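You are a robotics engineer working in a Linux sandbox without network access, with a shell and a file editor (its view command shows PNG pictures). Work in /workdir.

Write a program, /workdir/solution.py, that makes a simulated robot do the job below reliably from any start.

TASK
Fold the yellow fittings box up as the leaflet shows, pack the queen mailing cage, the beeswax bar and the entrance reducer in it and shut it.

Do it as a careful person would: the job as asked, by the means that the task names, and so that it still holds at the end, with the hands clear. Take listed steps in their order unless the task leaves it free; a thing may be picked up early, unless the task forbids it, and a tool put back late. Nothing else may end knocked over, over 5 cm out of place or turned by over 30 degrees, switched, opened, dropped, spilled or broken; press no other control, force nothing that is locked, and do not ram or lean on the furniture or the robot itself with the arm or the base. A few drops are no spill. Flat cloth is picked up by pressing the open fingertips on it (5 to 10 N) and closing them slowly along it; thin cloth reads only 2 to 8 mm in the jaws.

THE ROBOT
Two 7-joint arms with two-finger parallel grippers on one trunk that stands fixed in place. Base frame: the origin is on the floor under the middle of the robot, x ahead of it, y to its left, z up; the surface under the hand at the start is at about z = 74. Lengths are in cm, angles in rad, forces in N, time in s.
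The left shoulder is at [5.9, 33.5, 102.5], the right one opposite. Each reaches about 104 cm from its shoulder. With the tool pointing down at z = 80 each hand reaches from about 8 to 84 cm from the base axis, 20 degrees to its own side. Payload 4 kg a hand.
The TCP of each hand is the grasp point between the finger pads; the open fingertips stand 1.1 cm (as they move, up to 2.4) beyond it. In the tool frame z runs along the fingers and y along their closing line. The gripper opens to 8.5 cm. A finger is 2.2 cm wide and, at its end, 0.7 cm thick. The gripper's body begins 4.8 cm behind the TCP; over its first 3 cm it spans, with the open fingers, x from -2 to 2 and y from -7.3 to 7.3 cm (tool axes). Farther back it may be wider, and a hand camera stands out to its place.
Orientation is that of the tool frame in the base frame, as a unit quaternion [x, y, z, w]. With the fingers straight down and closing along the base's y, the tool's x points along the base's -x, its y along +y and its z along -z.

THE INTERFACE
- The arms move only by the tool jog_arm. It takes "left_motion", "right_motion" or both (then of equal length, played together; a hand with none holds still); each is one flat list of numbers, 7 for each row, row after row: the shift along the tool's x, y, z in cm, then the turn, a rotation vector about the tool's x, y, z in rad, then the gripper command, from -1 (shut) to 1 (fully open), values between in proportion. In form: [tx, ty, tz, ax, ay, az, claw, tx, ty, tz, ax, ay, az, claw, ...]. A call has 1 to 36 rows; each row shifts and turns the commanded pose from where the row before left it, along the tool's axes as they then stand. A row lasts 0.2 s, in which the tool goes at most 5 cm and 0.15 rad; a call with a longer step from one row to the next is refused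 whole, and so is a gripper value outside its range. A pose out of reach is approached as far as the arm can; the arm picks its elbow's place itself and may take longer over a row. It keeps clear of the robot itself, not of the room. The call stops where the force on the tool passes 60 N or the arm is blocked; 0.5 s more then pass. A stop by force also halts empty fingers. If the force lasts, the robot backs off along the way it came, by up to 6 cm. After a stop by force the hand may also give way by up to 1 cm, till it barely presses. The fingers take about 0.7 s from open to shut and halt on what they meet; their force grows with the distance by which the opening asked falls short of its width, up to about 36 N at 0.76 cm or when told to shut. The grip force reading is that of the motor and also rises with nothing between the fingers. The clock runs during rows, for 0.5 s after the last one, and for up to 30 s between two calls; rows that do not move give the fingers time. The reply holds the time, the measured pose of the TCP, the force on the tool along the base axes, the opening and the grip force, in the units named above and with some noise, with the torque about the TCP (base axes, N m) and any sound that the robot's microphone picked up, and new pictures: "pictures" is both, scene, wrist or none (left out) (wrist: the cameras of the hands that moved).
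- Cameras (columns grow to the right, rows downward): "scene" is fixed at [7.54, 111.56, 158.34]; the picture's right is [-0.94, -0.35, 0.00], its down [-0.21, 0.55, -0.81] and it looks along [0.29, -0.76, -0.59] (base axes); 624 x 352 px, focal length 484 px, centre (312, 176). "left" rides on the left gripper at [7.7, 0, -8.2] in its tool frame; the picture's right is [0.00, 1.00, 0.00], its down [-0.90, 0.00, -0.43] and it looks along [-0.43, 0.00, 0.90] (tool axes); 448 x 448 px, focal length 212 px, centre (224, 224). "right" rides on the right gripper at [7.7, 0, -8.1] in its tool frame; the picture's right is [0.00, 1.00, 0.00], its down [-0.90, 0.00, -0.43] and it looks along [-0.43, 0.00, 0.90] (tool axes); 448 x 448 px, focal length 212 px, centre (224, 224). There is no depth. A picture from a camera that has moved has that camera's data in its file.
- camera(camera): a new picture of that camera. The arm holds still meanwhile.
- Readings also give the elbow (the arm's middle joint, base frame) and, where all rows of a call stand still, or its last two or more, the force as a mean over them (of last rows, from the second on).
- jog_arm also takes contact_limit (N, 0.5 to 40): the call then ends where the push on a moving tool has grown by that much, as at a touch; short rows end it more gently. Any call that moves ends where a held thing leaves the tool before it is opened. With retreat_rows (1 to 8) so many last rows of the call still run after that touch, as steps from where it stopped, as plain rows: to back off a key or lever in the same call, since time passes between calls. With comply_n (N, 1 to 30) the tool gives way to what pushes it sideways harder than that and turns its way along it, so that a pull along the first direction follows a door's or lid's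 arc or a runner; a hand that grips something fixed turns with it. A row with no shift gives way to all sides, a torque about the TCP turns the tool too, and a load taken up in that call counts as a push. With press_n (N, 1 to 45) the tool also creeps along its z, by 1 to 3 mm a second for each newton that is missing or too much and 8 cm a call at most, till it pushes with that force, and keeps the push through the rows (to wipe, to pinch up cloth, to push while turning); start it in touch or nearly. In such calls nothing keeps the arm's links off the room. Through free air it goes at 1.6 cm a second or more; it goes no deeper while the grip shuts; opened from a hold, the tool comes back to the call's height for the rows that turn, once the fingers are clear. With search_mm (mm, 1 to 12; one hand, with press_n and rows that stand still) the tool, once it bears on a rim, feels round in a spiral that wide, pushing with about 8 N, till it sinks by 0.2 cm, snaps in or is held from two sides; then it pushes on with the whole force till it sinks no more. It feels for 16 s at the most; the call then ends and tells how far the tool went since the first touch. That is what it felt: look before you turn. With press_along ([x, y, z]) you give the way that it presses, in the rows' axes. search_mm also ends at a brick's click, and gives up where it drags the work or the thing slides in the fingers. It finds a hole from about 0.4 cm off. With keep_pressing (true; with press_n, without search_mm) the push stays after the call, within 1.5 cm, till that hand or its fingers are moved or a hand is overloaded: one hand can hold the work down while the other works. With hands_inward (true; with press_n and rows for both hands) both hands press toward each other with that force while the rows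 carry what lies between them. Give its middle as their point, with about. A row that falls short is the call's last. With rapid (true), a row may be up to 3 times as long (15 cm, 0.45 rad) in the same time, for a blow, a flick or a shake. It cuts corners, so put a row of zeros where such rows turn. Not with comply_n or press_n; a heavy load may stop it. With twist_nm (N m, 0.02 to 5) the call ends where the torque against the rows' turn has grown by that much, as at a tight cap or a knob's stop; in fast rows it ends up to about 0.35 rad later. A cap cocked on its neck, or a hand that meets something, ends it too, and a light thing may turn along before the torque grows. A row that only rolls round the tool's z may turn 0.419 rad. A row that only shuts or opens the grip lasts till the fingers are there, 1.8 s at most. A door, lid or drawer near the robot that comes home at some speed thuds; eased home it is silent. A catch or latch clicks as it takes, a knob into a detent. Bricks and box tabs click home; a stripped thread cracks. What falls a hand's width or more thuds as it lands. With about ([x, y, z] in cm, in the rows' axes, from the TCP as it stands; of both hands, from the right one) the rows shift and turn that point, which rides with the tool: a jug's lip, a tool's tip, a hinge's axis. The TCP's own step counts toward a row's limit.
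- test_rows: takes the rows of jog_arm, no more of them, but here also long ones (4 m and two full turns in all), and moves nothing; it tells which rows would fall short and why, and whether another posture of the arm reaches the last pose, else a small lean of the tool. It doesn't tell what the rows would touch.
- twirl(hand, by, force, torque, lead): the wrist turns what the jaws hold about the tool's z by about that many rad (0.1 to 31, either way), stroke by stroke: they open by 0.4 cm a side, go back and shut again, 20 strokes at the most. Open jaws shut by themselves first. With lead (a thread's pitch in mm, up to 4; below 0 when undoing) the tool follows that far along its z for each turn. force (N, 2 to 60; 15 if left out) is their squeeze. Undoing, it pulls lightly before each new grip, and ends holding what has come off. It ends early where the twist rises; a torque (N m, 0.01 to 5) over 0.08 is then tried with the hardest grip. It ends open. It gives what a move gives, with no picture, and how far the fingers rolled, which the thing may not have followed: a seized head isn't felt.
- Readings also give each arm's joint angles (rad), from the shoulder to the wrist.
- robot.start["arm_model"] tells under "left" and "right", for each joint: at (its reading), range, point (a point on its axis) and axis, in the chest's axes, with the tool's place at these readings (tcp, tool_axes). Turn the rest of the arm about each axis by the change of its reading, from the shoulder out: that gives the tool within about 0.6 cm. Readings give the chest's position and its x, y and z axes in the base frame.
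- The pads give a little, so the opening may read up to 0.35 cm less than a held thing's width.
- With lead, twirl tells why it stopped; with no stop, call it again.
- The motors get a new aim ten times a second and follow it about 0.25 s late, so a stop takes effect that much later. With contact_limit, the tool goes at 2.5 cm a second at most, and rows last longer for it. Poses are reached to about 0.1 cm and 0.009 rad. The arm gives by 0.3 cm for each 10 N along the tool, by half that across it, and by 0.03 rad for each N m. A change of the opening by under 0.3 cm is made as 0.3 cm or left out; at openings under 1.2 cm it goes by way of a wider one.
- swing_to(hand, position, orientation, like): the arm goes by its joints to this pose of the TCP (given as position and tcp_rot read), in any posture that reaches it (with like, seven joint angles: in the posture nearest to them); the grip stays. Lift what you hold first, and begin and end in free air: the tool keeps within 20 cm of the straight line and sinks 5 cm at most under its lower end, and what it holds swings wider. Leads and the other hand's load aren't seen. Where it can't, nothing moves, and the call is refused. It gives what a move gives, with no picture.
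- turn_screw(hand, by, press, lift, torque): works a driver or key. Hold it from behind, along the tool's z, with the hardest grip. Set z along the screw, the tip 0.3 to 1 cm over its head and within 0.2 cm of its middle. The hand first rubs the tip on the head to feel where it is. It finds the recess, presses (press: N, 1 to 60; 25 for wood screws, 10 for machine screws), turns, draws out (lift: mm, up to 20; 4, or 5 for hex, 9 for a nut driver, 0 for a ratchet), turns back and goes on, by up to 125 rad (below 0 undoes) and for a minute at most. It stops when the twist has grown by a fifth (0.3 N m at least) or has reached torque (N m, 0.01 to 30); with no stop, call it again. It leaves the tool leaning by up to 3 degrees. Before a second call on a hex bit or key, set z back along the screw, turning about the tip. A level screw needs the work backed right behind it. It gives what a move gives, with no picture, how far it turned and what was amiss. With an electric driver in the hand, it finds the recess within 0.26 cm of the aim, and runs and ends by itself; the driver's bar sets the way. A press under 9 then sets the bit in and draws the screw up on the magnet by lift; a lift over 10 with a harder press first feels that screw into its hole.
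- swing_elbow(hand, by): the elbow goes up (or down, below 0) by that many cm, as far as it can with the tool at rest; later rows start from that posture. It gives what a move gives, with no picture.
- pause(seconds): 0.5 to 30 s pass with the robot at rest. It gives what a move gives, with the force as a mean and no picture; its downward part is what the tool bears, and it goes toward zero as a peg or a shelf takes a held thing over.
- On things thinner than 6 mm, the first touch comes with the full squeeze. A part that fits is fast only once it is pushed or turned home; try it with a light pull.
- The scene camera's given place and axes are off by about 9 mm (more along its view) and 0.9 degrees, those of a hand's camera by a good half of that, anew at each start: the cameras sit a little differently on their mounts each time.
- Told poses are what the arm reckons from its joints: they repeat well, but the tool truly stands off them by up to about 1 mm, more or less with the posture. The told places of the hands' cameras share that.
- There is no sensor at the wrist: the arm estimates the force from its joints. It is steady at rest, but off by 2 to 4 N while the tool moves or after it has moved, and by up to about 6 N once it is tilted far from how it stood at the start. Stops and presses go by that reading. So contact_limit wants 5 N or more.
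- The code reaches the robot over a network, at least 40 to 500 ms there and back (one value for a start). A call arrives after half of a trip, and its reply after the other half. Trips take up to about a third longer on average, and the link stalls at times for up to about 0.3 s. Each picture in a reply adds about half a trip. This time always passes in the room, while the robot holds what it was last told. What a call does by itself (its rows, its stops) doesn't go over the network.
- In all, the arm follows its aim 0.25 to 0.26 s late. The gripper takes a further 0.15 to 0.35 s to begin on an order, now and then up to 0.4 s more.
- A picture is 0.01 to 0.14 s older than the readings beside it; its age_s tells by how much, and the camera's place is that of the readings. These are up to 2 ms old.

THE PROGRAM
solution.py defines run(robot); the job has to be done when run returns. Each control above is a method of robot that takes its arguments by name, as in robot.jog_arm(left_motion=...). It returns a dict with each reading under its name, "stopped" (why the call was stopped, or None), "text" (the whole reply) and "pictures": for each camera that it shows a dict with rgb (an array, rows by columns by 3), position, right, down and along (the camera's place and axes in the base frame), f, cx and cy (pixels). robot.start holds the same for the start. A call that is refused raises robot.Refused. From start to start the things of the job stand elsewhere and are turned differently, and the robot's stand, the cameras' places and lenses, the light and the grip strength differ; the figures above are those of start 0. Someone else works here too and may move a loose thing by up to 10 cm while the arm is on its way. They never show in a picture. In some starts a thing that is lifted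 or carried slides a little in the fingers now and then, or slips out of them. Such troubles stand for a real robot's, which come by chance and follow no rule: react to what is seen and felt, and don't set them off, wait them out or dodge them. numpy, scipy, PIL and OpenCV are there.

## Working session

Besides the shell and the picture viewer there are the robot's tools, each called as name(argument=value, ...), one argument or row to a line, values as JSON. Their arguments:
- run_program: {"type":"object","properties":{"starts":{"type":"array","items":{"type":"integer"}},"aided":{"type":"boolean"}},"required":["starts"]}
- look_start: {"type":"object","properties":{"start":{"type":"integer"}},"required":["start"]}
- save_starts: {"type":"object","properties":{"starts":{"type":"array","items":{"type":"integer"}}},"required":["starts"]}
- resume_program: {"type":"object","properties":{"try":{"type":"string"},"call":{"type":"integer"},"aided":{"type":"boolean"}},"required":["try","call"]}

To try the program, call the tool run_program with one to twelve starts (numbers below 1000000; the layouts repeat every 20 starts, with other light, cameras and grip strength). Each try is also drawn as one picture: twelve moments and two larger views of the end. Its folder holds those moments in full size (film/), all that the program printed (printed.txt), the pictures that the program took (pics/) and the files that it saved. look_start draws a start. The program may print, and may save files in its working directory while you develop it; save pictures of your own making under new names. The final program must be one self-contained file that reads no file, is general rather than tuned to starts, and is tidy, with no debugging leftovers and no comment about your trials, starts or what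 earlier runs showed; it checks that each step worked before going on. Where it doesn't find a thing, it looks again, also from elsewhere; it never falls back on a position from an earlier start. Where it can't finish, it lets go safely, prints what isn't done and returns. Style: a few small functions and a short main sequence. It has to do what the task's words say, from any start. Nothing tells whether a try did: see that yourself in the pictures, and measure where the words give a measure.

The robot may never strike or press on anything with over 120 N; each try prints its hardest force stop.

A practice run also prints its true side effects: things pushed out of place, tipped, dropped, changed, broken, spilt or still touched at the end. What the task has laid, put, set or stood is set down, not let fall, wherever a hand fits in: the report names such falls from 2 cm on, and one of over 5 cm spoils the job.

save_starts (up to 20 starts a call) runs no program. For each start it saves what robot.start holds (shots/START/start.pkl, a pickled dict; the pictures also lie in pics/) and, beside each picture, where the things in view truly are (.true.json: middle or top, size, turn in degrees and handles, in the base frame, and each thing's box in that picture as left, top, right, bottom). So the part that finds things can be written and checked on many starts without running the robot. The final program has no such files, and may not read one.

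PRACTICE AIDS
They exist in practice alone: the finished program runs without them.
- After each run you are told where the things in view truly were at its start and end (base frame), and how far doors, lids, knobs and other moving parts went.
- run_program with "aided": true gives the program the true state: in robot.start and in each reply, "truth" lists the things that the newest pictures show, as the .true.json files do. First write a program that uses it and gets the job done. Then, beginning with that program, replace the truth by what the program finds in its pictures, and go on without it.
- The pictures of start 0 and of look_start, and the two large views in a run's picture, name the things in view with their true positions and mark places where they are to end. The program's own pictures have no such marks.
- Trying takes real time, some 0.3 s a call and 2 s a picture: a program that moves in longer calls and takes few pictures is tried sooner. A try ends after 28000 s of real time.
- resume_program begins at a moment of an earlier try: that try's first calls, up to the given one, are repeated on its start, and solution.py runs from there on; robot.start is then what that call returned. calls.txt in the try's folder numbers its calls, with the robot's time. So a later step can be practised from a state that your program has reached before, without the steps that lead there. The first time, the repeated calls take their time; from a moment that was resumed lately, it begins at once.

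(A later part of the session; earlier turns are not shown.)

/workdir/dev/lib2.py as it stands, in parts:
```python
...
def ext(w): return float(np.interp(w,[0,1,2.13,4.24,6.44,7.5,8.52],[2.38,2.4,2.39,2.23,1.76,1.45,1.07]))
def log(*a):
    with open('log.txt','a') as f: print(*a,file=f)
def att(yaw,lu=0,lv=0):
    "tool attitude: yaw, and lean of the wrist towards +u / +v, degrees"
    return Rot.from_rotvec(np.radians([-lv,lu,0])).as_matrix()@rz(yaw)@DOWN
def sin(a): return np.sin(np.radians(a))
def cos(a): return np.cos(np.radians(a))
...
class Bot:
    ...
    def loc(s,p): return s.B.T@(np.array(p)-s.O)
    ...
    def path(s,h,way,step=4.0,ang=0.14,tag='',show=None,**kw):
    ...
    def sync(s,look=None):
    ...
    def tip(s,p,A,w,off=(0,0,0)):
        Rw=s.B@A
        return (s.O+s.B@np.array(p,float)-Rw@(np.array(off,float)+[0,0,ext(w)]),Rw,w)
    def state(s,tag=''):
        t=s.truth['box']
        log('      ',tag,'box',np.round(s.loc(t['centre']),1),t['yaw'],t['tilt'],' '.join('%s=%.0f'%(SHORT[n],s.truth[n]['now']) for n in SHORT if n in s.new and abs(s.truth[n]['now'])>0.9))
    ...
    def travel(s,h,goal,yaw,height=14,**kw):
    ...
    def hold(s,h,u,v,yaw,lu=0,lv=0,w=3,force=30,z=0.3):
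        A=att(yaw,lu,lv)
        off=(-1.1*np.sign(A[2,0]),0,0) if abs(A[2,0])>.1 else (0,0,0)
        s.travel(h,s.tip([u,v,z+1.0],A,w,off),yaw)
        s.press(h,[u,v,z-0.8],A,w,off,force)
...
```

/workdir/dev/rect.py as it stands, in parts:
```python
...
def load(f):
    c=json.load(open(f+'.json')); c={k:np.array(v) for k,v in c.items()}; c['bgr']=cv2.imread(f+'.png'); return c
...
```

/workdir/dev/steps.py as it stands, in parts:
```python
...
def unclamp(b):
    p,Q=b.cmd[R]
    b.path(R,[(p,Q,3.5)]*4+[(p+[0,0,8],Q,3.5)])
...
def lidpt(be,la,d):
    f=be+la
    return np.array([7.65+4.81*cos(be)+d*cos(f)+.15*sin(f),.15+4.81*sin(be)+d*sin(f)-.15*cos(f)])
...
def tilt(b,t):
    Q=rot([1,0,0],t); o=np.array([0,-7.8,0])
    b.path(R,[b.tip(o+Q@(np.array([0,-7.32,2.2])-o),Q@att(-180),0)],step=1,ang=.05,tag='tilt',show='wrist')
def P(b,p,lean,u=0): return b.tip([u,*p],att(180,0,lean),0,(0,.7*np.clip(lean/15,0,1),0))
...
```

View /workdir/pics/leaflet.png

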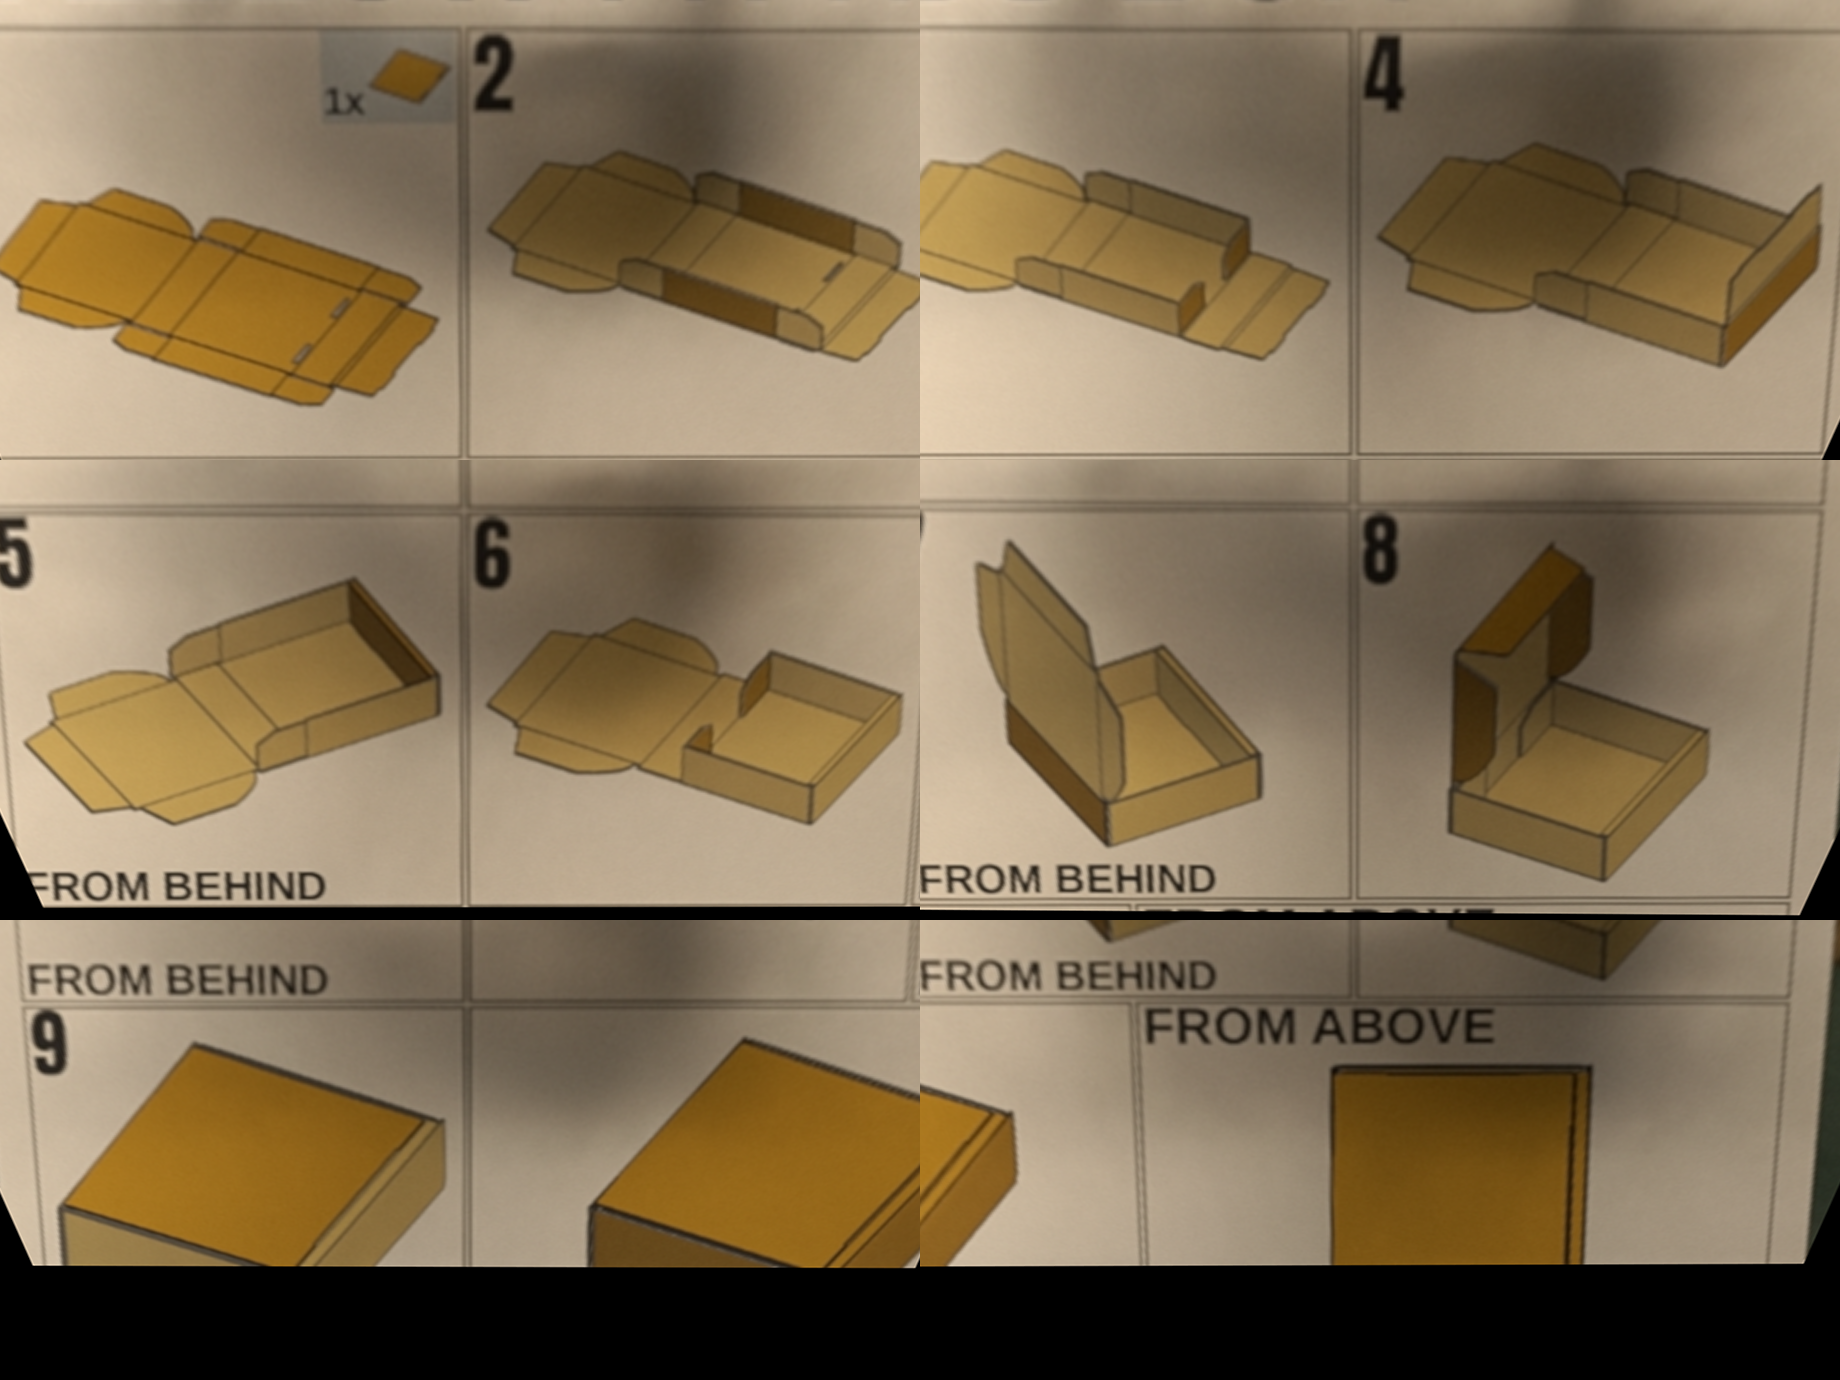

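View /workdir/pics/layouts.png

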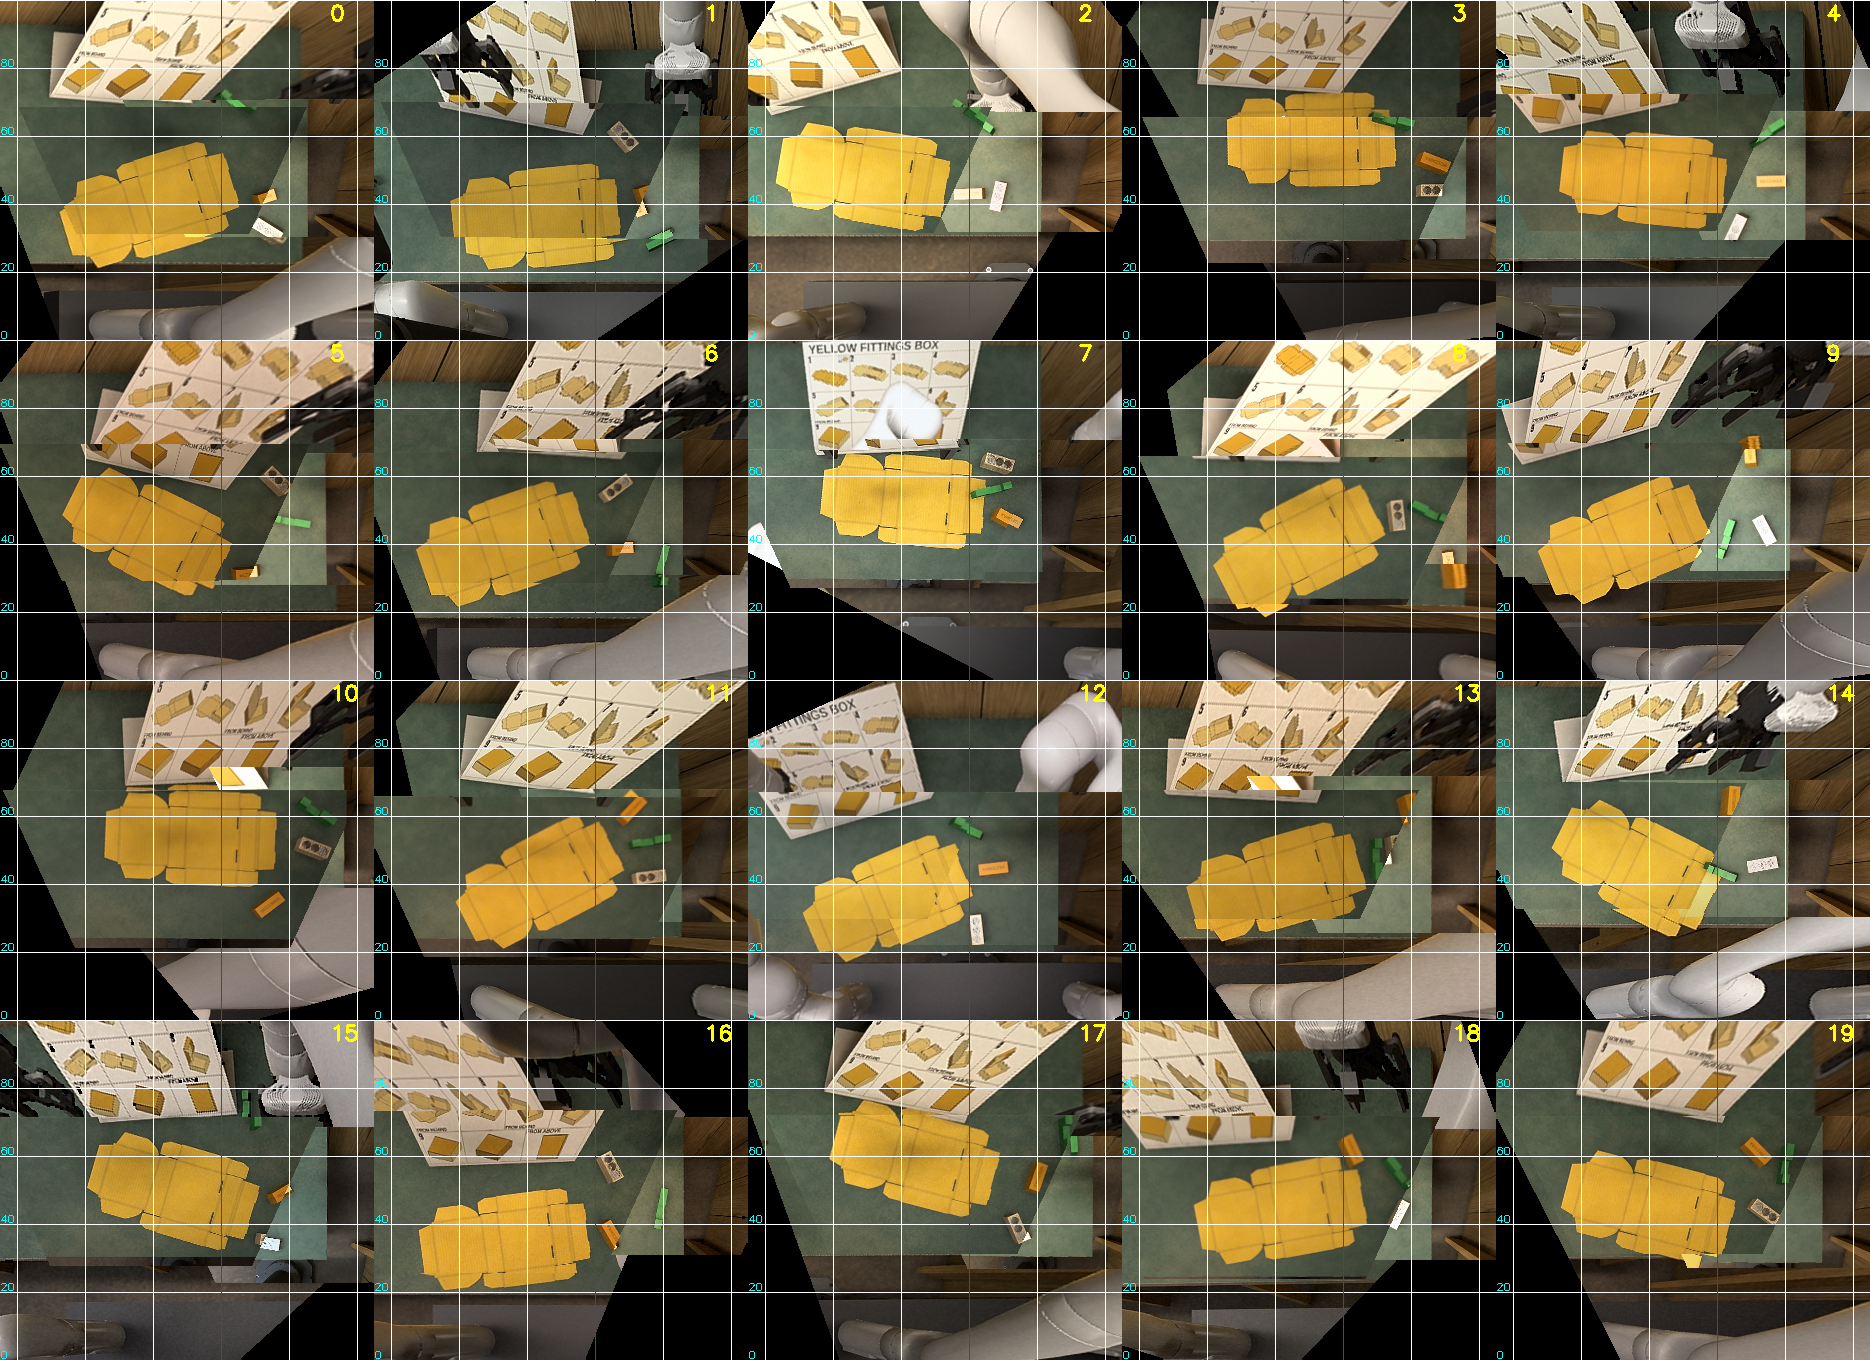

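```bash
cd /workdir; ls runs; ls shots/4 shots/4/pics; cat shots/4/pics/000_left.true.json | head -c 5000; cat dev/fk.py dev/hands.py
```

```text
002_start6
003_start4
004_start4
005_start4
006_start4
007_start4
008_start4
009_start4
010_start4
011_start4
012_start4
013_start4
014_start4
015_start4
016_start4
017_start4
018_start4
019_start4
020_start4
021_start4
022_start4
023_start4
024_start4
025_start4
026_start4
027_start4
028_start4
029_start4
030_start4
031_start4
032_start4
033_start4
034_start4
035_start4
036_start4
037_start4
038_start4
039_start4
shots/4:
pics
start.pkl

shots/4/pics:
000_left.json
000_left.png
000_left.true.json
000_right.json
000_right.png
000_right.true.json
000_scene.json
000_scene.png
000_scene.true.json
{"time_s": 0.0, "things": [{"name": "yellow fittings box", "centre": [47.4, 15.6, 74.1], "size": [17.3, 15.3, 0.3], "yaw": -6.0, "tilt": 0, "foot_top_z": [74.0, 74.3], "box": [83, 59, 195, 192]}, {"name": "queen mailing cage", "centre": [33.2, -6.2, 75.0], "size": [8.2, 3.2, 1.9], "yaw": -26.0, "tilt": 0, "foot_top_z": [74.0, 75.9]}, {"name": "yellow fittings box inside", "top": [47.5, 15.8, 74.3], "size": [14.6, 11.6], "yaw": -6.0}, {"name": "beeswax bar", "centre": [46.7, -16.1, 74.9], "size": [8.4, 3.4, 1.8], "yaw": -89.0, "tilt": 0, "foot_top_z": [74.0, 75.8]}, {"name": "entrance reducer", "centre": [60.6, -15.0, 74.9], "size": [11.0, 1.9, 1.9], "yaw": -58.0, "tilt": 0, "foot_top_z": [74.0, 75.9], "box": [0, 190, 13, 209]}, {"name": "yellow fittings box back wall", "centre": [48.4, 25.6, 74.1], "moves": "turns", "axis": [1.0, -0.1, 0.0], "pivot": [48.2, 23.2, 74.1], "now": -0.0, "shut_open": [90.0, 0.0], "box": [190, 74, 229, 195]}, {"name": "yellow fittings box right back ear", "centre": [59.4, 24.5, 74.1], "handles": [[59.2, 26.6,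 74.1]], "moves": "turns", "axis": [1.0, -0.1, 0.0], "pivot": [59.2, 21.8, 74.1], "now": 0.0, "shut_open": [90.0, 0.0], "box": [188, 193, 219, 218]}, {"name": "yellow fittings box lid", "centre": [49.4, 35.1, 74.1], "moves": "turns", "axis": [1.0, -0.1, 0.0], "pivot": [48.7, 28.0, 74.1], "now": 0.0, "shut_open": [90.0, 0.0], "box": [218, 81, 327, 201]}, {"name": "yellow fittings box right lid wing", "centre": [59.4, 34.5, 74.1], "handles": [[60.8, 35.4, 74.1]], "moves": "turns", "axis": [-0.1, -1.0, 0.0], "pivot": [57.5, 34.3, 74.1], "now": 0.0, "shut_open": [90.0, 0.0], "box": [221, 193, 294, 220]}, {"name": "fittings box leaflet", "centre": [75.2, 34.6, 87.3], "size": [42.0, 19.3, 26.5], "yaw": -77.0, "tilt": 0, "foot_top_z": [74.0, 100.5], "box": [126, 217, 429, 448]}, {"name": "yellow fittings box right side", "centre": [58.5, 14.5, 74.1], "moves": "turns", "axis": [-0.1, -1.0, 0.0], "pivot": [56.1, 14.8, 74.1], "now": 0.0, "shut_open": [90.0, 0.0], "box": [103, 183, 189, 217]}, {"name": "yellow fittings box left back ear", "centre": [37.4, 26.7, 74.1], "handles": [[38.6, 28.6, 74.1]], "moves": "turns", "axis": [1.0, -0.1, 0.0], "pivot": [37.1, 24.0, 74.1], "now": 0.0, "shut_open": [90.0, 0.0], "box": [192, 31, 234, 76]}, {"name": "yellow fittings box left lid wing", "centre": [39.4, 36.4, 74.1], "handles": [[38.2, 37.7, 74.1]], "moves": "turns", "axis": [0.1, 1.0, 0.0], "pivot": [41.2, 36.0, 74.1], "now": 0.0, "shut_open": [90.0, 0.0], "box": [233, 51, 322, 93]}, {"name": "yellow fittings box lid flap", "centre": [50.3, 44.2, 74.1], "handles": [[50.4, 45.4, 74.1]], "moves": "turns", "axis": [1.0, -0.1, 0.0], "pivot": [50.1, 42.2, 74.1], "now": 0.0, "shut_open": [90.0, 0.0], "box": [298, 98, 349, 198]}, {"name": "yellow fittings box inner wall", "centre": [45.9, 0.2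, 74.1], "handles": [[45.8, -1.4, 74.1]], "moves": "turns", "axis": [-1.0, 0.1, 0.0], "pivot": [46.2, 2.5, 74.1], "now": 0.0, "shut_open": [90.0, 0.0], "box": [8, 55, 69, 178]}, {"name": "yellow fittings box left side", "centre": [36.4, 16.7, 74.1], "moves": "turns", "axis": [0.1, 1.0, 0.0], "pivot": [38.8, 16.5, 74.1], "now": 0.0, "shut_open": [90.0, 0.0], "box": [78, 14, 194, 73]}]}import numpy as np, pickle
from scipy.spatial.transform import Rotation as Rot
np.set_printoptions(precision=2, suppress=True, linewidth=160)
def fk(S,h,q):
    m=S['arm_model'][h]
    Rm=np.eye(3); t=np.zeros(3); pts=[]
    for p,a,q0,qq in zip(m['point'],m['axis'],m['at'],q):
        p=Rm@np.array(p)+t; a=Rm@np.array(a); pts.append(p)
        Q=Rot.from_rotvec(a*(qq-q0)).as_matrix(); Rm=Q@Rm; t=Q@(t-p)+p
    pts.append(Rm@np.array(m['tcp'])+t)
    return np.array(pts)+S['chest position'],Rm@np.array(m['tool_axes']).T
if __name__=='__main__':
    S=pickle.load(open('shots/4/start.pkl','rb'))
    print(fk(S,'right',[-0.476, 0.81, -0.956, 2.019, -0.173, 0.316, 2.918])[0])
    print(fk(S,'right',S['right_joint angles'])[0], S['right_elbow'])
    for i in range(20):
        S=pickle.load(open('shots/%d/start.pkl'%i,'rb')); print(i,S['right_elbow'],S['right_position'],S['left_elbow'],S['left_position'])
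import numpy as np,sys
from scipy.spatial import cKDTree
sys.path.insert(0,'/workdir/dev')
from lib2 import att,ext,rz,rot
def boxp(x0,x1,y0,y1,z0,z1,s=.5):
    g=[np.linspace(a,b,max(2,int((b-a)/s)+1)) for a,b in((x0,x1),(y0,y1),(z0,z1))]
    return np.stack(np.meshgrid(*g),-1).reshape(-1,3)
def cyl(r,z0,z1):
    a,z=np.meshgrid(np.radians(np.arange(0,360,8)),np.arange(z0,z1+.1,.5)); return np.stack([r*np.cos(a),r*np.sin(a),z],-1).reshape(-1,3)
def hand(w):
    e=ext(w); P={}
    f=[];l=[]
    for k in(-1,1):
        for z in np.arange(e,e-3.9,-.3):
            t=.7+.5*(e-z)/3.9; f.append(boxp(-1.1,1.1,w/2,w/2+t,z,z+1e-3)*[1,k,1])
        ky=np.interp(w,[0,4.2,8.5],[6.1,6.6,7.1]); kz=np.interp(w,[0,4.2,8.5],[-6.4,-7.2,-8.9])
        for z in np.arange(e-3.9,kz-1,-.3):
            y=np.interp(z,[kz-1,kz,e-5.4,e-3.9],[ky-.6,ky,w/2+3.1,w/2+1.3]); y0=np.interp(z,[-5,e-3.9],[0,w/2])
            l.append(boxp(-1.95,1.95,y0,y,z,z+1e-3)*[1,k,1])
    P['finger']=np.vstack(f); P['link']=np.vstack(l)
    P['body']=np.vstack([boxp(-2,2,-4,4,-10,-5),cyl(3.9,-15,-9.5)])
    P['block']=boxp(-5.3,-3.3,-2,2,-12,-8.3)
    P['cam']=np.vstack([boxp(6.8,9.8,-1.6,1.6,-11.3,-8.3),boxp(3.7,7,-.5,.5,-12,-10.5)])
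    P['module']=boxp(3,8,-5.4,5.4,-17.8,-15)
    P['wrist']=cyl(4.6,-36,-15)
    return P
def place(p,A,w,off=(0,0,0)):
    t=np.array(p,float)-A@(np.array(off,float)+[0,0,ext(w)])
    return {k:v@A.T+t for k,v in hand(w).items()}
def gap(a,b,n=2):
    out=[]
    for kb,vb in b.items():
        T=cKDTree(vb)
        for ka,va in a.items(): out.append((round(float(T.query(va)[0].min()),1),ka,kb))
    return sorted(out)[:n]
if __name__=='__main__':
    for ur in (0,3,5.5):
        Rh=place([ur,-7.33,1.8],att(-180),1)
        for ul,yaw,lu,lv,w in ((-6,0,0,35,0),(-6,90,0,45,0),(-6,90,0,60,0),(-6,90,-10,45,0),(-6,60,0,45,0),(-6,0,-10,45,0),(-6,0,-15,25,0)):
            print(ur,(ul,yaw,lu,lv),gap(Rh,place([ul,-7,6],att(yaw,lu,lv),w)))
```

```bash
cd /workdir; ls runs/039_start4 runs/039_start4/pics | head -30; cat > /tmp/lay.py <<'E'
import json,glob,numpy as np,pickle
np.set_printoptions(precision=1, suppress=True, linewidth=160)
def things(i):
    T={}
    for f in glob.glob('shots/%d/pics/*.true.json'%i):
        for t in json.load(open(f))['things']: T[t['name']]=t
    return T
for i in range(20):
    T=things(i); S=pickle.load(open('shots/%d/start.pkl'%i,'rb'))
    g=lambda n:(T[n]['centre'][:2],T[n]['yaw']) if n in T else None
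    print(i,'box',g('yellow fittings box'),'leaf',g('fittings box leaflet'),'cage',g('queen mailing cage'),'wax',g('beeswax bar'),'red',g('entrance reducer'),T['yellow fittings box']['foot_top_z'][0],[n for n in T if 'box' not in n and n not in('queen mailing cage','beeswax bar','entrance reducer')])
print(S.keys())
E
python3 /tmp/lay.py
```

```text
runs/039_start4:
calls.txt
film
film.png
log.txt
pics
printed.txt
solution.py

runs/039_start4/pics:
207_right.json
207_right.png
208_right.json
208_right.png
212_right.json
212_right.png
213_left.json
213_left.png
214_left.json
214_left.png
214_scene.json
214_scene.png
215_left.json
215_left.png
215_scene.json
215_scene.png
216_left.json
216_left.png
216_scene.json
216_scene.png
0 box ([41.7, 14.8], 17.0) leaf None cage ([33.3, -14.4], -122.0) wax ([42.2, -12.7], -73.0) red ([70.0, -4.1], -130.0) 74.0 []
1 box ([37.9, 11.3], 6.0) leaf ([73.9, 23.1], -101.0) cage ([59.7, -7.0], 42.0) wax ([41.8, -13.8], 21.0) red ([31.3, -18.1], 115.0) 74.0 []
2 box ([47.1, 25.6], -9.0) leaf ([80.0, 40.5], -74.0) cage ([42.2, -8.5], 167.0) wax ([42.8, 0.0], 92.0) red ([63.9, -2.1], -123.0) 74.0 []
3 box ([58.8, 3.2], 1.0) leaf None cage ([43.7, -24.8], -91.0) wax ([51.6, -24.8], 68.0) red ([63.5, -13.3], -106.0) 74.0 []
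4 box ([47.4, 15.6], -6.0) leaf ([75.2, 34.6], -77.0) cage ([33.2, -6.2], -26.0) wax ([46.7, -16.1], -89.0) red ([60.6, -15.0], -58.0) 74.0 []
5 box ([41.2, 17.0], -27.0) leaf ([70.2, 17.3], -103.0) cage ([58.0, -14.8], -135.0) wax ([31.7, -6.7], -86.0) red ([46.2, -20.6], -101.0) 74.0 []
6 box ([42.0, 21.0], 19.0) leaf ([75.7, 13.1], -94.0) cage ([55.9, -5.0], -53.0) wax ([38.6, -7.6], -87.0) red ([34.0, -19.5], -14.0) 74.0 []
7 box ([53.1, 13.3], -5.0) leaf None cage ([64.1, -7.8], 73.0) wax ([47.5, -11.0], 61.0) red ([56.1, -5.9], 105.0) 74.0 []
8 box ([42.4, 7.5], 27.0) leaf None cage ([48.3, -14.5], -174.0) wax ([34.0, -30.7], -173.0) red ([49.4, -23.6], 65.0) 74.0 []
9 box ([43.6, 21.7], 22.0) leaf ([78.3, 39.7], -74.0) cage ([43.6, -13.6], -152.0) wax ([66.3, -9.4], 4.0) red ([41.2, -2.9], -18.0) 74.0 []
10 box ([53.2, 2.5], -2.0) leaf None cage ([50.1, -25.2], -111.0) wax ([34.5, -13.0], -53.0) red ([60.3, -26.2], -124.0) 74.0 []
11 box ([43.8, 11.0], 28.0) leaf None cage ([42.5, -15.1], -83.0) wax ([62.2, -10.4], -44.0) red ([52.9, -15.4], -81.0) 74.0 []
12 box ([37.6, 18.3], 23.0) leaf ([68.3, 35.0], -74.0) cage ([27.5, -2.7], -174.0) wax ([44.5, -7.2], 97.0) red ([55.9, 1.3], -113.0) 74.0 []
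13 box ([42.0, 14.2], 16.0) leaf ([74.0, 29.5], -93.0) cage ([49.8, -12.6], -171.0) wax ([61.2, -16.7], -165.0) red ([47.5, -7.2], -179.0) 74.0 []
14 box ([42.9, 17.8], -26.0) leaf ([82.5, 25.0], -81.0) cage ([46.0, -13.7], 101.0) wax ([63.9, -2.9], 176.0) red ([43.9, -1.2], 69.0) 74.0 []
15 box ([47.7, 9.1], -17.0) leaf ([80.1, 16.1], -86.0) cage ([34.6, -13.4], -100.0) wax ([48.8, -16.7], -59.0) red ([72.4, -8.4], -179.0) 74.0 []
16 box ([35.7, 20.1], 7.0) leaf ([67.1, 27.4], -88.0) cage ([56.1, -3.7], -153.0) wax ([36.9, -4.1], 31.0) red ([44.8, -19.3], -11.0) 74.0 []
17 box ([57.3, 8.9], -15.0) leaf None cage ([38.3, -14.6], -157.0) wax ([53.1, -20.6], 161.0) red ([65.3, -29.7], -176.0) 74.0 []
18 box ([44.7, 12.0], 10.0) leaf ([72.8, 36.8], -87.0) cage ([42.7, -16.2], -27.0) wax ([60.9, -1.8], 25.0) red ([54.4, -15.3], 39.0) 74.0 []
19 box ([43.4, 14.0], -15.0) leaf None cage ([43.5, -12.7], 53.0) wax ([60.6, -10.8], -135.0) red ([57.0, -19.0], -9.0) 74.0 []
dict_keys(['stopped', 'text', 'time_s', 'left_position', 'left_tcp_rot', 'left_force', 'left_torque', 'left_grip_width', 'left_gripper_force', 'left_joint angles', 'left_elbow', 'right_position', 'right_tcp_rot', 'right_force', 'right_torque', 'right_grip_width', 'right_gripper_force', 'right_joint angles', 'right_elbow', 'chest position', 'chest axes', 'pictures', 'arm_model'])
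```

```bash
cd /workdir; python3 - <<'E'
import cv2,numpy as np
ims=[]
for i in range(20):
    im=cv2.imread('shots/%d/pics/000_scene.png'%i); im=cv2.resize(im,(468,264),interpolation=cv2.INTER_AREA); cv2.putText(im,str(i),(5,20),0,.7,(0,255,255),2); ims.append(im)
cv2.imwrite('pics/m.png',np.vstack([np.hstack(ims[i:i+4]) for i in range(0,20,4)]))
E
```

```text
(no output)
```

View /workdir/pics/m.png

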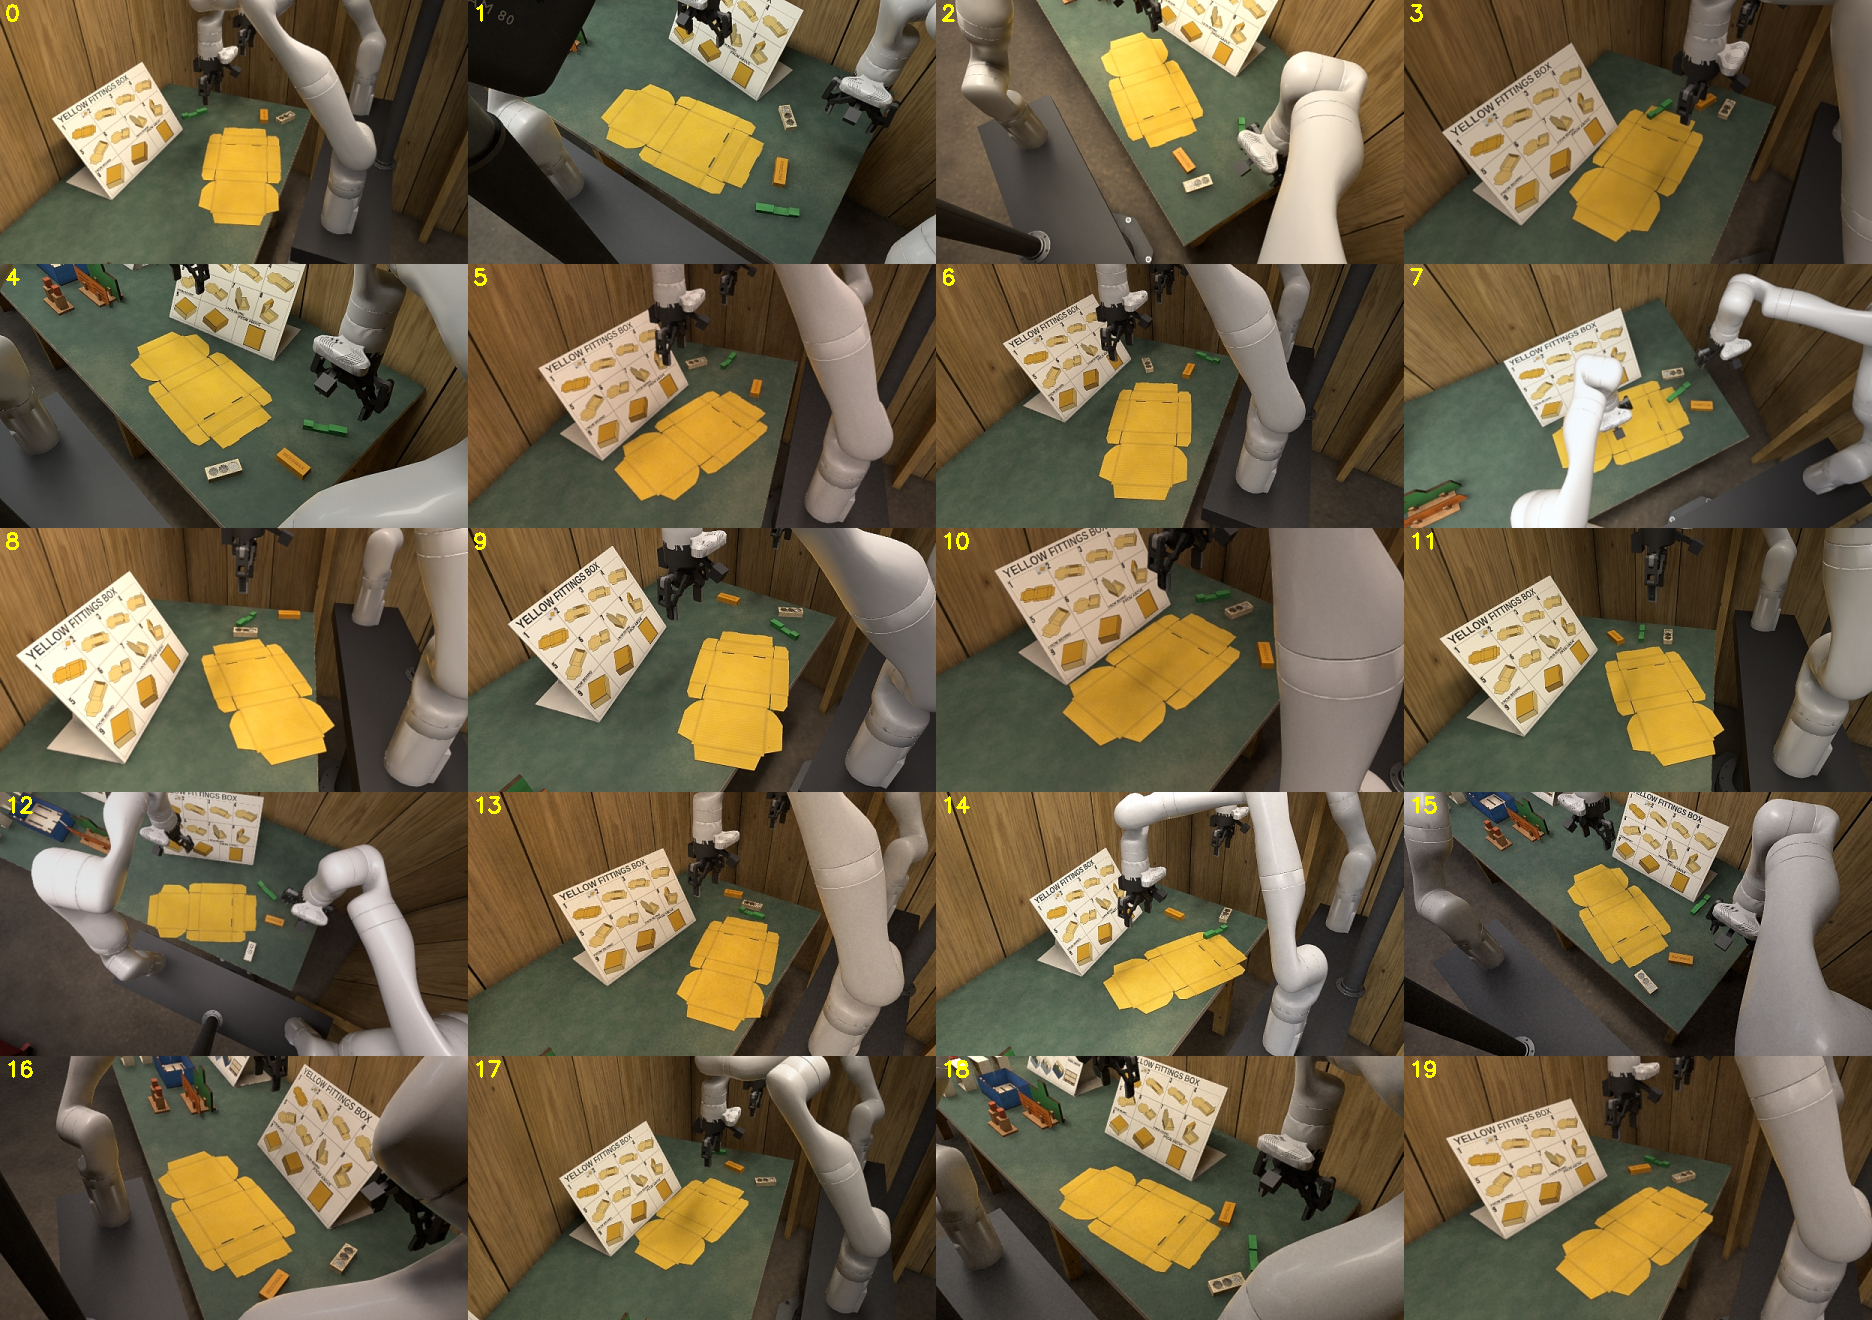

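```bash
cd /workdir; for r in 019 024 025 038 039; do echo "== $r"; sed -n '/^def run/,$p' runs/${r}_start4/solution.py; done; tail -42 runs/039_start4/log.txt | cut -c1-190
```

```text
== 019
def run(robot):
    b=Bot(robot); b.sync()
    side(b,-1); side(b,1)
    b.park(R); b.hold(L,0,6,90,0,25); b.sync(L); log('MARK',b.n)
    ear(b,R,-1,-1,0); ear(b,R,1,-1,0); log('MARK',b.n)
    front(b); log('MARK',b.n); roll(b)
== 024
def run(robot):
    b=Bot(robot); b.sync(R); b.state()
    p,Q=b.cmd[R]
    txt(b.path(R,[(p,Q,0.3)]*6,tag='tight',show='both'))
    q,B=b.cmd[L]
    txt(b.path(L,[(q,B,0)]*6,press_n=35,keep_pressing=True,press_along=[float(x) for x in B.T@[0,0,-1]],tag='press',show='both'))
    txt(b.path(R,[(p,Q,1.5)]*6,tag='loose',show='both'))
    b.release(L,6)
    txt(b.path(R,[(p,Q,3)]*4,tag='free',show='both'))
== 025
def run(robot):
    b=Bot(robot); b.sync(R); b.state()
    b.travel(L,b.tip([0,12,14],att(270),0),270)
    p,Q=b.cmd[R]; b.path(R,[(p+[0,0,6],Q,3.5)]); b.sync(R)
    clamp(b); b.sync()
    ear(b,L,-1,1,270); ear(b,L,1,1,270); log('MARK',b.n)
    b.travel(L,b.tip([0,32,12],att(270),3),270)
    unclamp(b)
    b.hold(R,-3,16.5,-90,0,-30,w=4.5); b.sync(R)
    crease(b,(0,26.75),(0,1),270,times=2)
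    crease(b,(8.2,20.3),(1,0),180)
    b.travel(L,b.tip([0,32,12],att(0),3),0)
    b.release(R,3); b.hold(R,3,16.5,-90,0,-30,w=4.5); b.sync(R)
    crease(b,(-8.2,20.3),(-1,0),0)
    b.travel(L,b.tip([0,36,12],att(90),3),90)
    b.release(R,6); b.sync(L); b.state()
== 038
def run(robot):
    b=Bot(robot); b.sync(R); b.state(); b.w[R]=4.5
    crease2(b,(0,26.75),(0,1),270,108)
    crease(b,(8.2,20.3),(1,0),180)
    b.travel(L,b.tip([0,32,12],att(0),3),0)
    b.release(R,3); b.hold(R,3,16.5,-90,0,-30,w=4.5); b.sync(R)
    crease(b,(-8.2,20.3),(-1,0),0)
    b.travel(L,b.tip([0,36,12],att(180),3),180)
    b.release(R,6); b.travel(R,b.tip([0,-7.32,9],att(-180),3.5),-180); b.sync(R)
    clamp(b); b.sync(L); log('MARK',b.n)
    close1(b); log('MARK',b.n); close2(b)
== 039
def run(robot):
    b=Bot(robot); b.sync(R); b.state(); b.w[L]=0
    close2(b)
  sync [43.26 16.24 74.  ] -0.4 5
        box [ 0.  -0.   0.2] 0.0 0 nS=89 fS=89 fBE=86 FW=89 WT=88 IW=92 BW=44 LID=2 FL=52 nW=91 fW=91
4 hold r tip [-2.98 -7.83  4.37] err [ 0.01  0.1  -0.17] 0.018 F [-1.1 -3.8 14. ] w 1.63  elb [ 26.  -7. 128.]
  sync [43.26 16.14 74.  ] -0.4 5
MARK 5
6 40 l tip [ 2.98  2.84 11.15] err [-0.02  0.09  0.12] 0.004 F [-0.2  6.6  0.7] w 0.0  elb [ 27.  62. 124.]
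        box [0.  0.1 0.1] 0.0 0 nS=89 fS=89 fBE=90 FW=90 WT=88 IW=92 BW=90 LID=39 FL=52 nW=91 fW=91
7 open l tip [ 3.04 -0.66 13.94] err [0.04 0.05 0.1 ] 0.002 F [-2.5  6.4 -1.9] w 8.4  elb [ 29.  58. 127.]
        box [0.  0.1 0.1] 0.0 0 nS=89 fS=89 fBE=90 FW=90 WT=88 IW=92 BW=90 LID=44 FL=52 nW=91 fW=91
8 58 l tip [ 3.   -3.13 10.54] err [-0.   -0.02  0.13] 0.005 F [-1.9  1.2  0.3] w 8.4  elb [ 29.  37. 137.]
        box [0.  0.1 0.1] 0.0 0 nS=89 fS=89 fBE=90 FW=90 WT=88 IW=92 BW=90 LID=56 FL=57 nW=91 fW=91
9 tuck l tip [ 3.05 -2.23  9.89] err [ 0.05 -0.08  0.21] 0.006 F [-2.7 -2.8  1.3] w 6.33  elb [ 29.  32. 138.]
        box [0.  0.1 0.1] 0.0 0 nS=89 fS=89 fBE=89 FW=90 WT=88 IW=92 BW=83 LID=66 FL=90 nW=91 fW=91
10 65 l tip [ 3.02 -2.74  8.62] err [ 0.02 -0.08  0.18] 0.010 F [ 0.2 -0.2  1.9] w 6.29  elb [ 30.  29. 137.]
        box [0.  0.1 0.1] 0.0 0 nS=89 fS=89 fBE=89 FW=90 WT=88 IW=92 BW=85 LID=71 FL=93 nW=90 fW=90
11 70 l tip [ 3.02 -2.97  7.72] err [ 0.02 -0.06  0.18] 0.005 F [-0.2 -0.1  1.1] w 6.33  elb [ 30.  26. 136.]
        box [0.  0.1 0.1] 0.0 0 nS=89 fS=89 fFE=90 fBE=89 FW=90 WT=88 IW=92 LID=75 FL=95 nW=90 fW=90
12 75 l tip [ 3.02 -3.19  6.74] err [ 0.01 -0.09  0.13] 0.007 F [-1.2 -1.6  1.5] w 6.33  elb [ 31.  23. 135.]
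        box [0.  0.1 0.1] 0.0 0 nS=89 fS=89 fFE=90 fBE=89 FW=90 WT=88 IW=92 LID=80 FL=95 nW=90 fW=90
13 78 l tip [ 3.04 -3.29  6.13] err [ 0.03 -0.13  0.08] 0.002 F [-0.7 -3.   1.1] w 6.33  elb [ 31.  21. 134.]
        box [0.  0.1 0.1] 0.0 0 nS=89 fS=89 fFE=90 fBE=89 FW=90 WT=88 IW=92 LID=82 FL=95 nW=89 fW=90
14 let l tip [ 2.99 -3.89  6.79] err [-0.02  0.01  0.15] 0.005 F [-0.9  3.6 -0.6] w 7.45  elb [ 31.  29. 136.]
        box [0.  0.1 0.1] 0.0 0 nS=89 fS=89 fBE=89 FW=90 WT=88 IW=92 BW=86 LID=83 FL=93 nW=89 fW=90
        box [0.  0.1 0.1] 0.0 0 nS=89 fS=89 fBE=89 FW=89 WT=88 IW=92 BW=86 LID=83 FL=92 fW=90
16 shut l tip [ 3.   -4.02  5.28] err [ 0.   -0.02  0.26] 0.006 F [-2.5  0.7  3.6] w 7.45  elb [ 32.  31. 135.]
        box [0.  0.1 0.1] 0.0 0 nS=90 fS=90 FW=89 WT=88 IW=92 BW=88 LID=95 FL=85 fW=90
  sync [43.33 16.25 74.  ] -0.2 4
        box [-0.  -0.1  0.1] 0.0 0 nS=90 fS=90 FW=89 WT=88 IW=92 BW=88 LID=95 FL=85 fW=90
  sync [43.33 16.25 74.  ] -0.2 4
        box [-0.  -0.1  0.1] 0.0 0 nS=90 fS=90 FW=89 WT=88 IW=92 BW=88 LID=95 fW=90
  sync [43.33 16.25 74.  ] -0.2 4
        box [-0.  -0.1  0.1] 0.0 0 nS=90 fS=90 FW=89 WT=88 IW=92 BW=88 LID=95 fW=90
```

```bash
cd /workdir; cat >> dev/steps.py <<'E'
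def raise_back(b,v0=34):
    b.travel(L,P(b,(v0,1.6),50),180,height=12,tag='behind')
    tilt(b,11)
    b.path(L,[P(b,(24.5,1.6),50)],step=2,tag='under',show='wrist')
    tilt(b,0)
    b.path(L,[P(b,lidpt(t,8,12.3),50) for t in range(10,61,10)]+[P(b,lidpt(75,8,11),50),P(b,lidpt(88,8,10),50)],step=2,tag='up',show='wrist')
    b.path(L,[P(b,lidpt(70,8,10),50),P(b,lidpt(55,8,11),50),P(b,lidpt(40,5,11.5),50),P(b,lidpt(30,3,12.5),50)],step=2,tag='back',show='wrist')
def lay_back(b):
    A=att(180,0,15)
    b.path(L,[P(b,(31,10),50),b.tip([0,31,22],A,0),b.tip([0,14,20],A,0)],tag='over',show='both')
    b.path(L,[b.tip([0,*(lidpt(t,0,12)+[-.8*sin(t),.3+.8*cos(t)])],A,0) for t in range(55,4,-10)]+[b.tip([0,24.4,.45],A,0)],step=2,tag='flat',show='both')
    b.path(L,[b.tip([0,24.4,8],A,0)],step=2,tag='off',show='both')
def pack(b,name,u,width):
    b.travel(R,b.tip([0,-26,16],att(0),8.5),0); b.sync(R)
    t=b.truth[name]; c=b.loc(t['centre']); y=t['yaw']-b.yaw0
    y=(y+90+90)%180-90-90
    A=att(y)
    b.travel(R,b.tip([*c[:2],6],A,width+2.5),y,height=9,tag='above',show='wrist')
    b.path(R,[b.tip([*c[:2],.55],A,width+2.5,(0,0,ext(width)-ext(width+2.5)))],step=1.5)
    p,Q=b.cmd[R]; b.path(R,[(p,Q,width-.8)]*5,tag='grip',show='wrist')
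    A=att(-90)
    b.travel(R,b.tip([u,.2,6],A,width-.8),-90,height=10,tag='over',show='wrist')
    b.path(R,[b.tip([u,.2,2],A,width-.8)],step=2)
    b.path(R,[b.tip([u,.2,.3],A,width-.8)],step=.3,contact_limit=5,tag='down')
    p,Q=b.cmd[R]; b.path(R,[(p,Q,width+.8)]*4+[(p+[0,0,9],Q,width+.8)],tag='up',show='wrist')
    log(name,b.loc(b.truth[name]['centre']),b.truth[name]['yaw']-b.yaw0)
E
dev/mk <<'E'
def run(robot):
    b=Bot(robot); b.sync(R); b.state(); b.w[L]=0; b.w[R]=0
    raise_back(b); lay_back(b)
    b.travel(L,b.tip([0,32,12],att(270),3),270)
    unclamp(b); b.sync(R); b.state()
    b.hold(R,-3,16.5,-90,0,-30,w=4.5); b.sync(L); b.state(); log('MARK',b.n)
E
```

```text
(no output)
```

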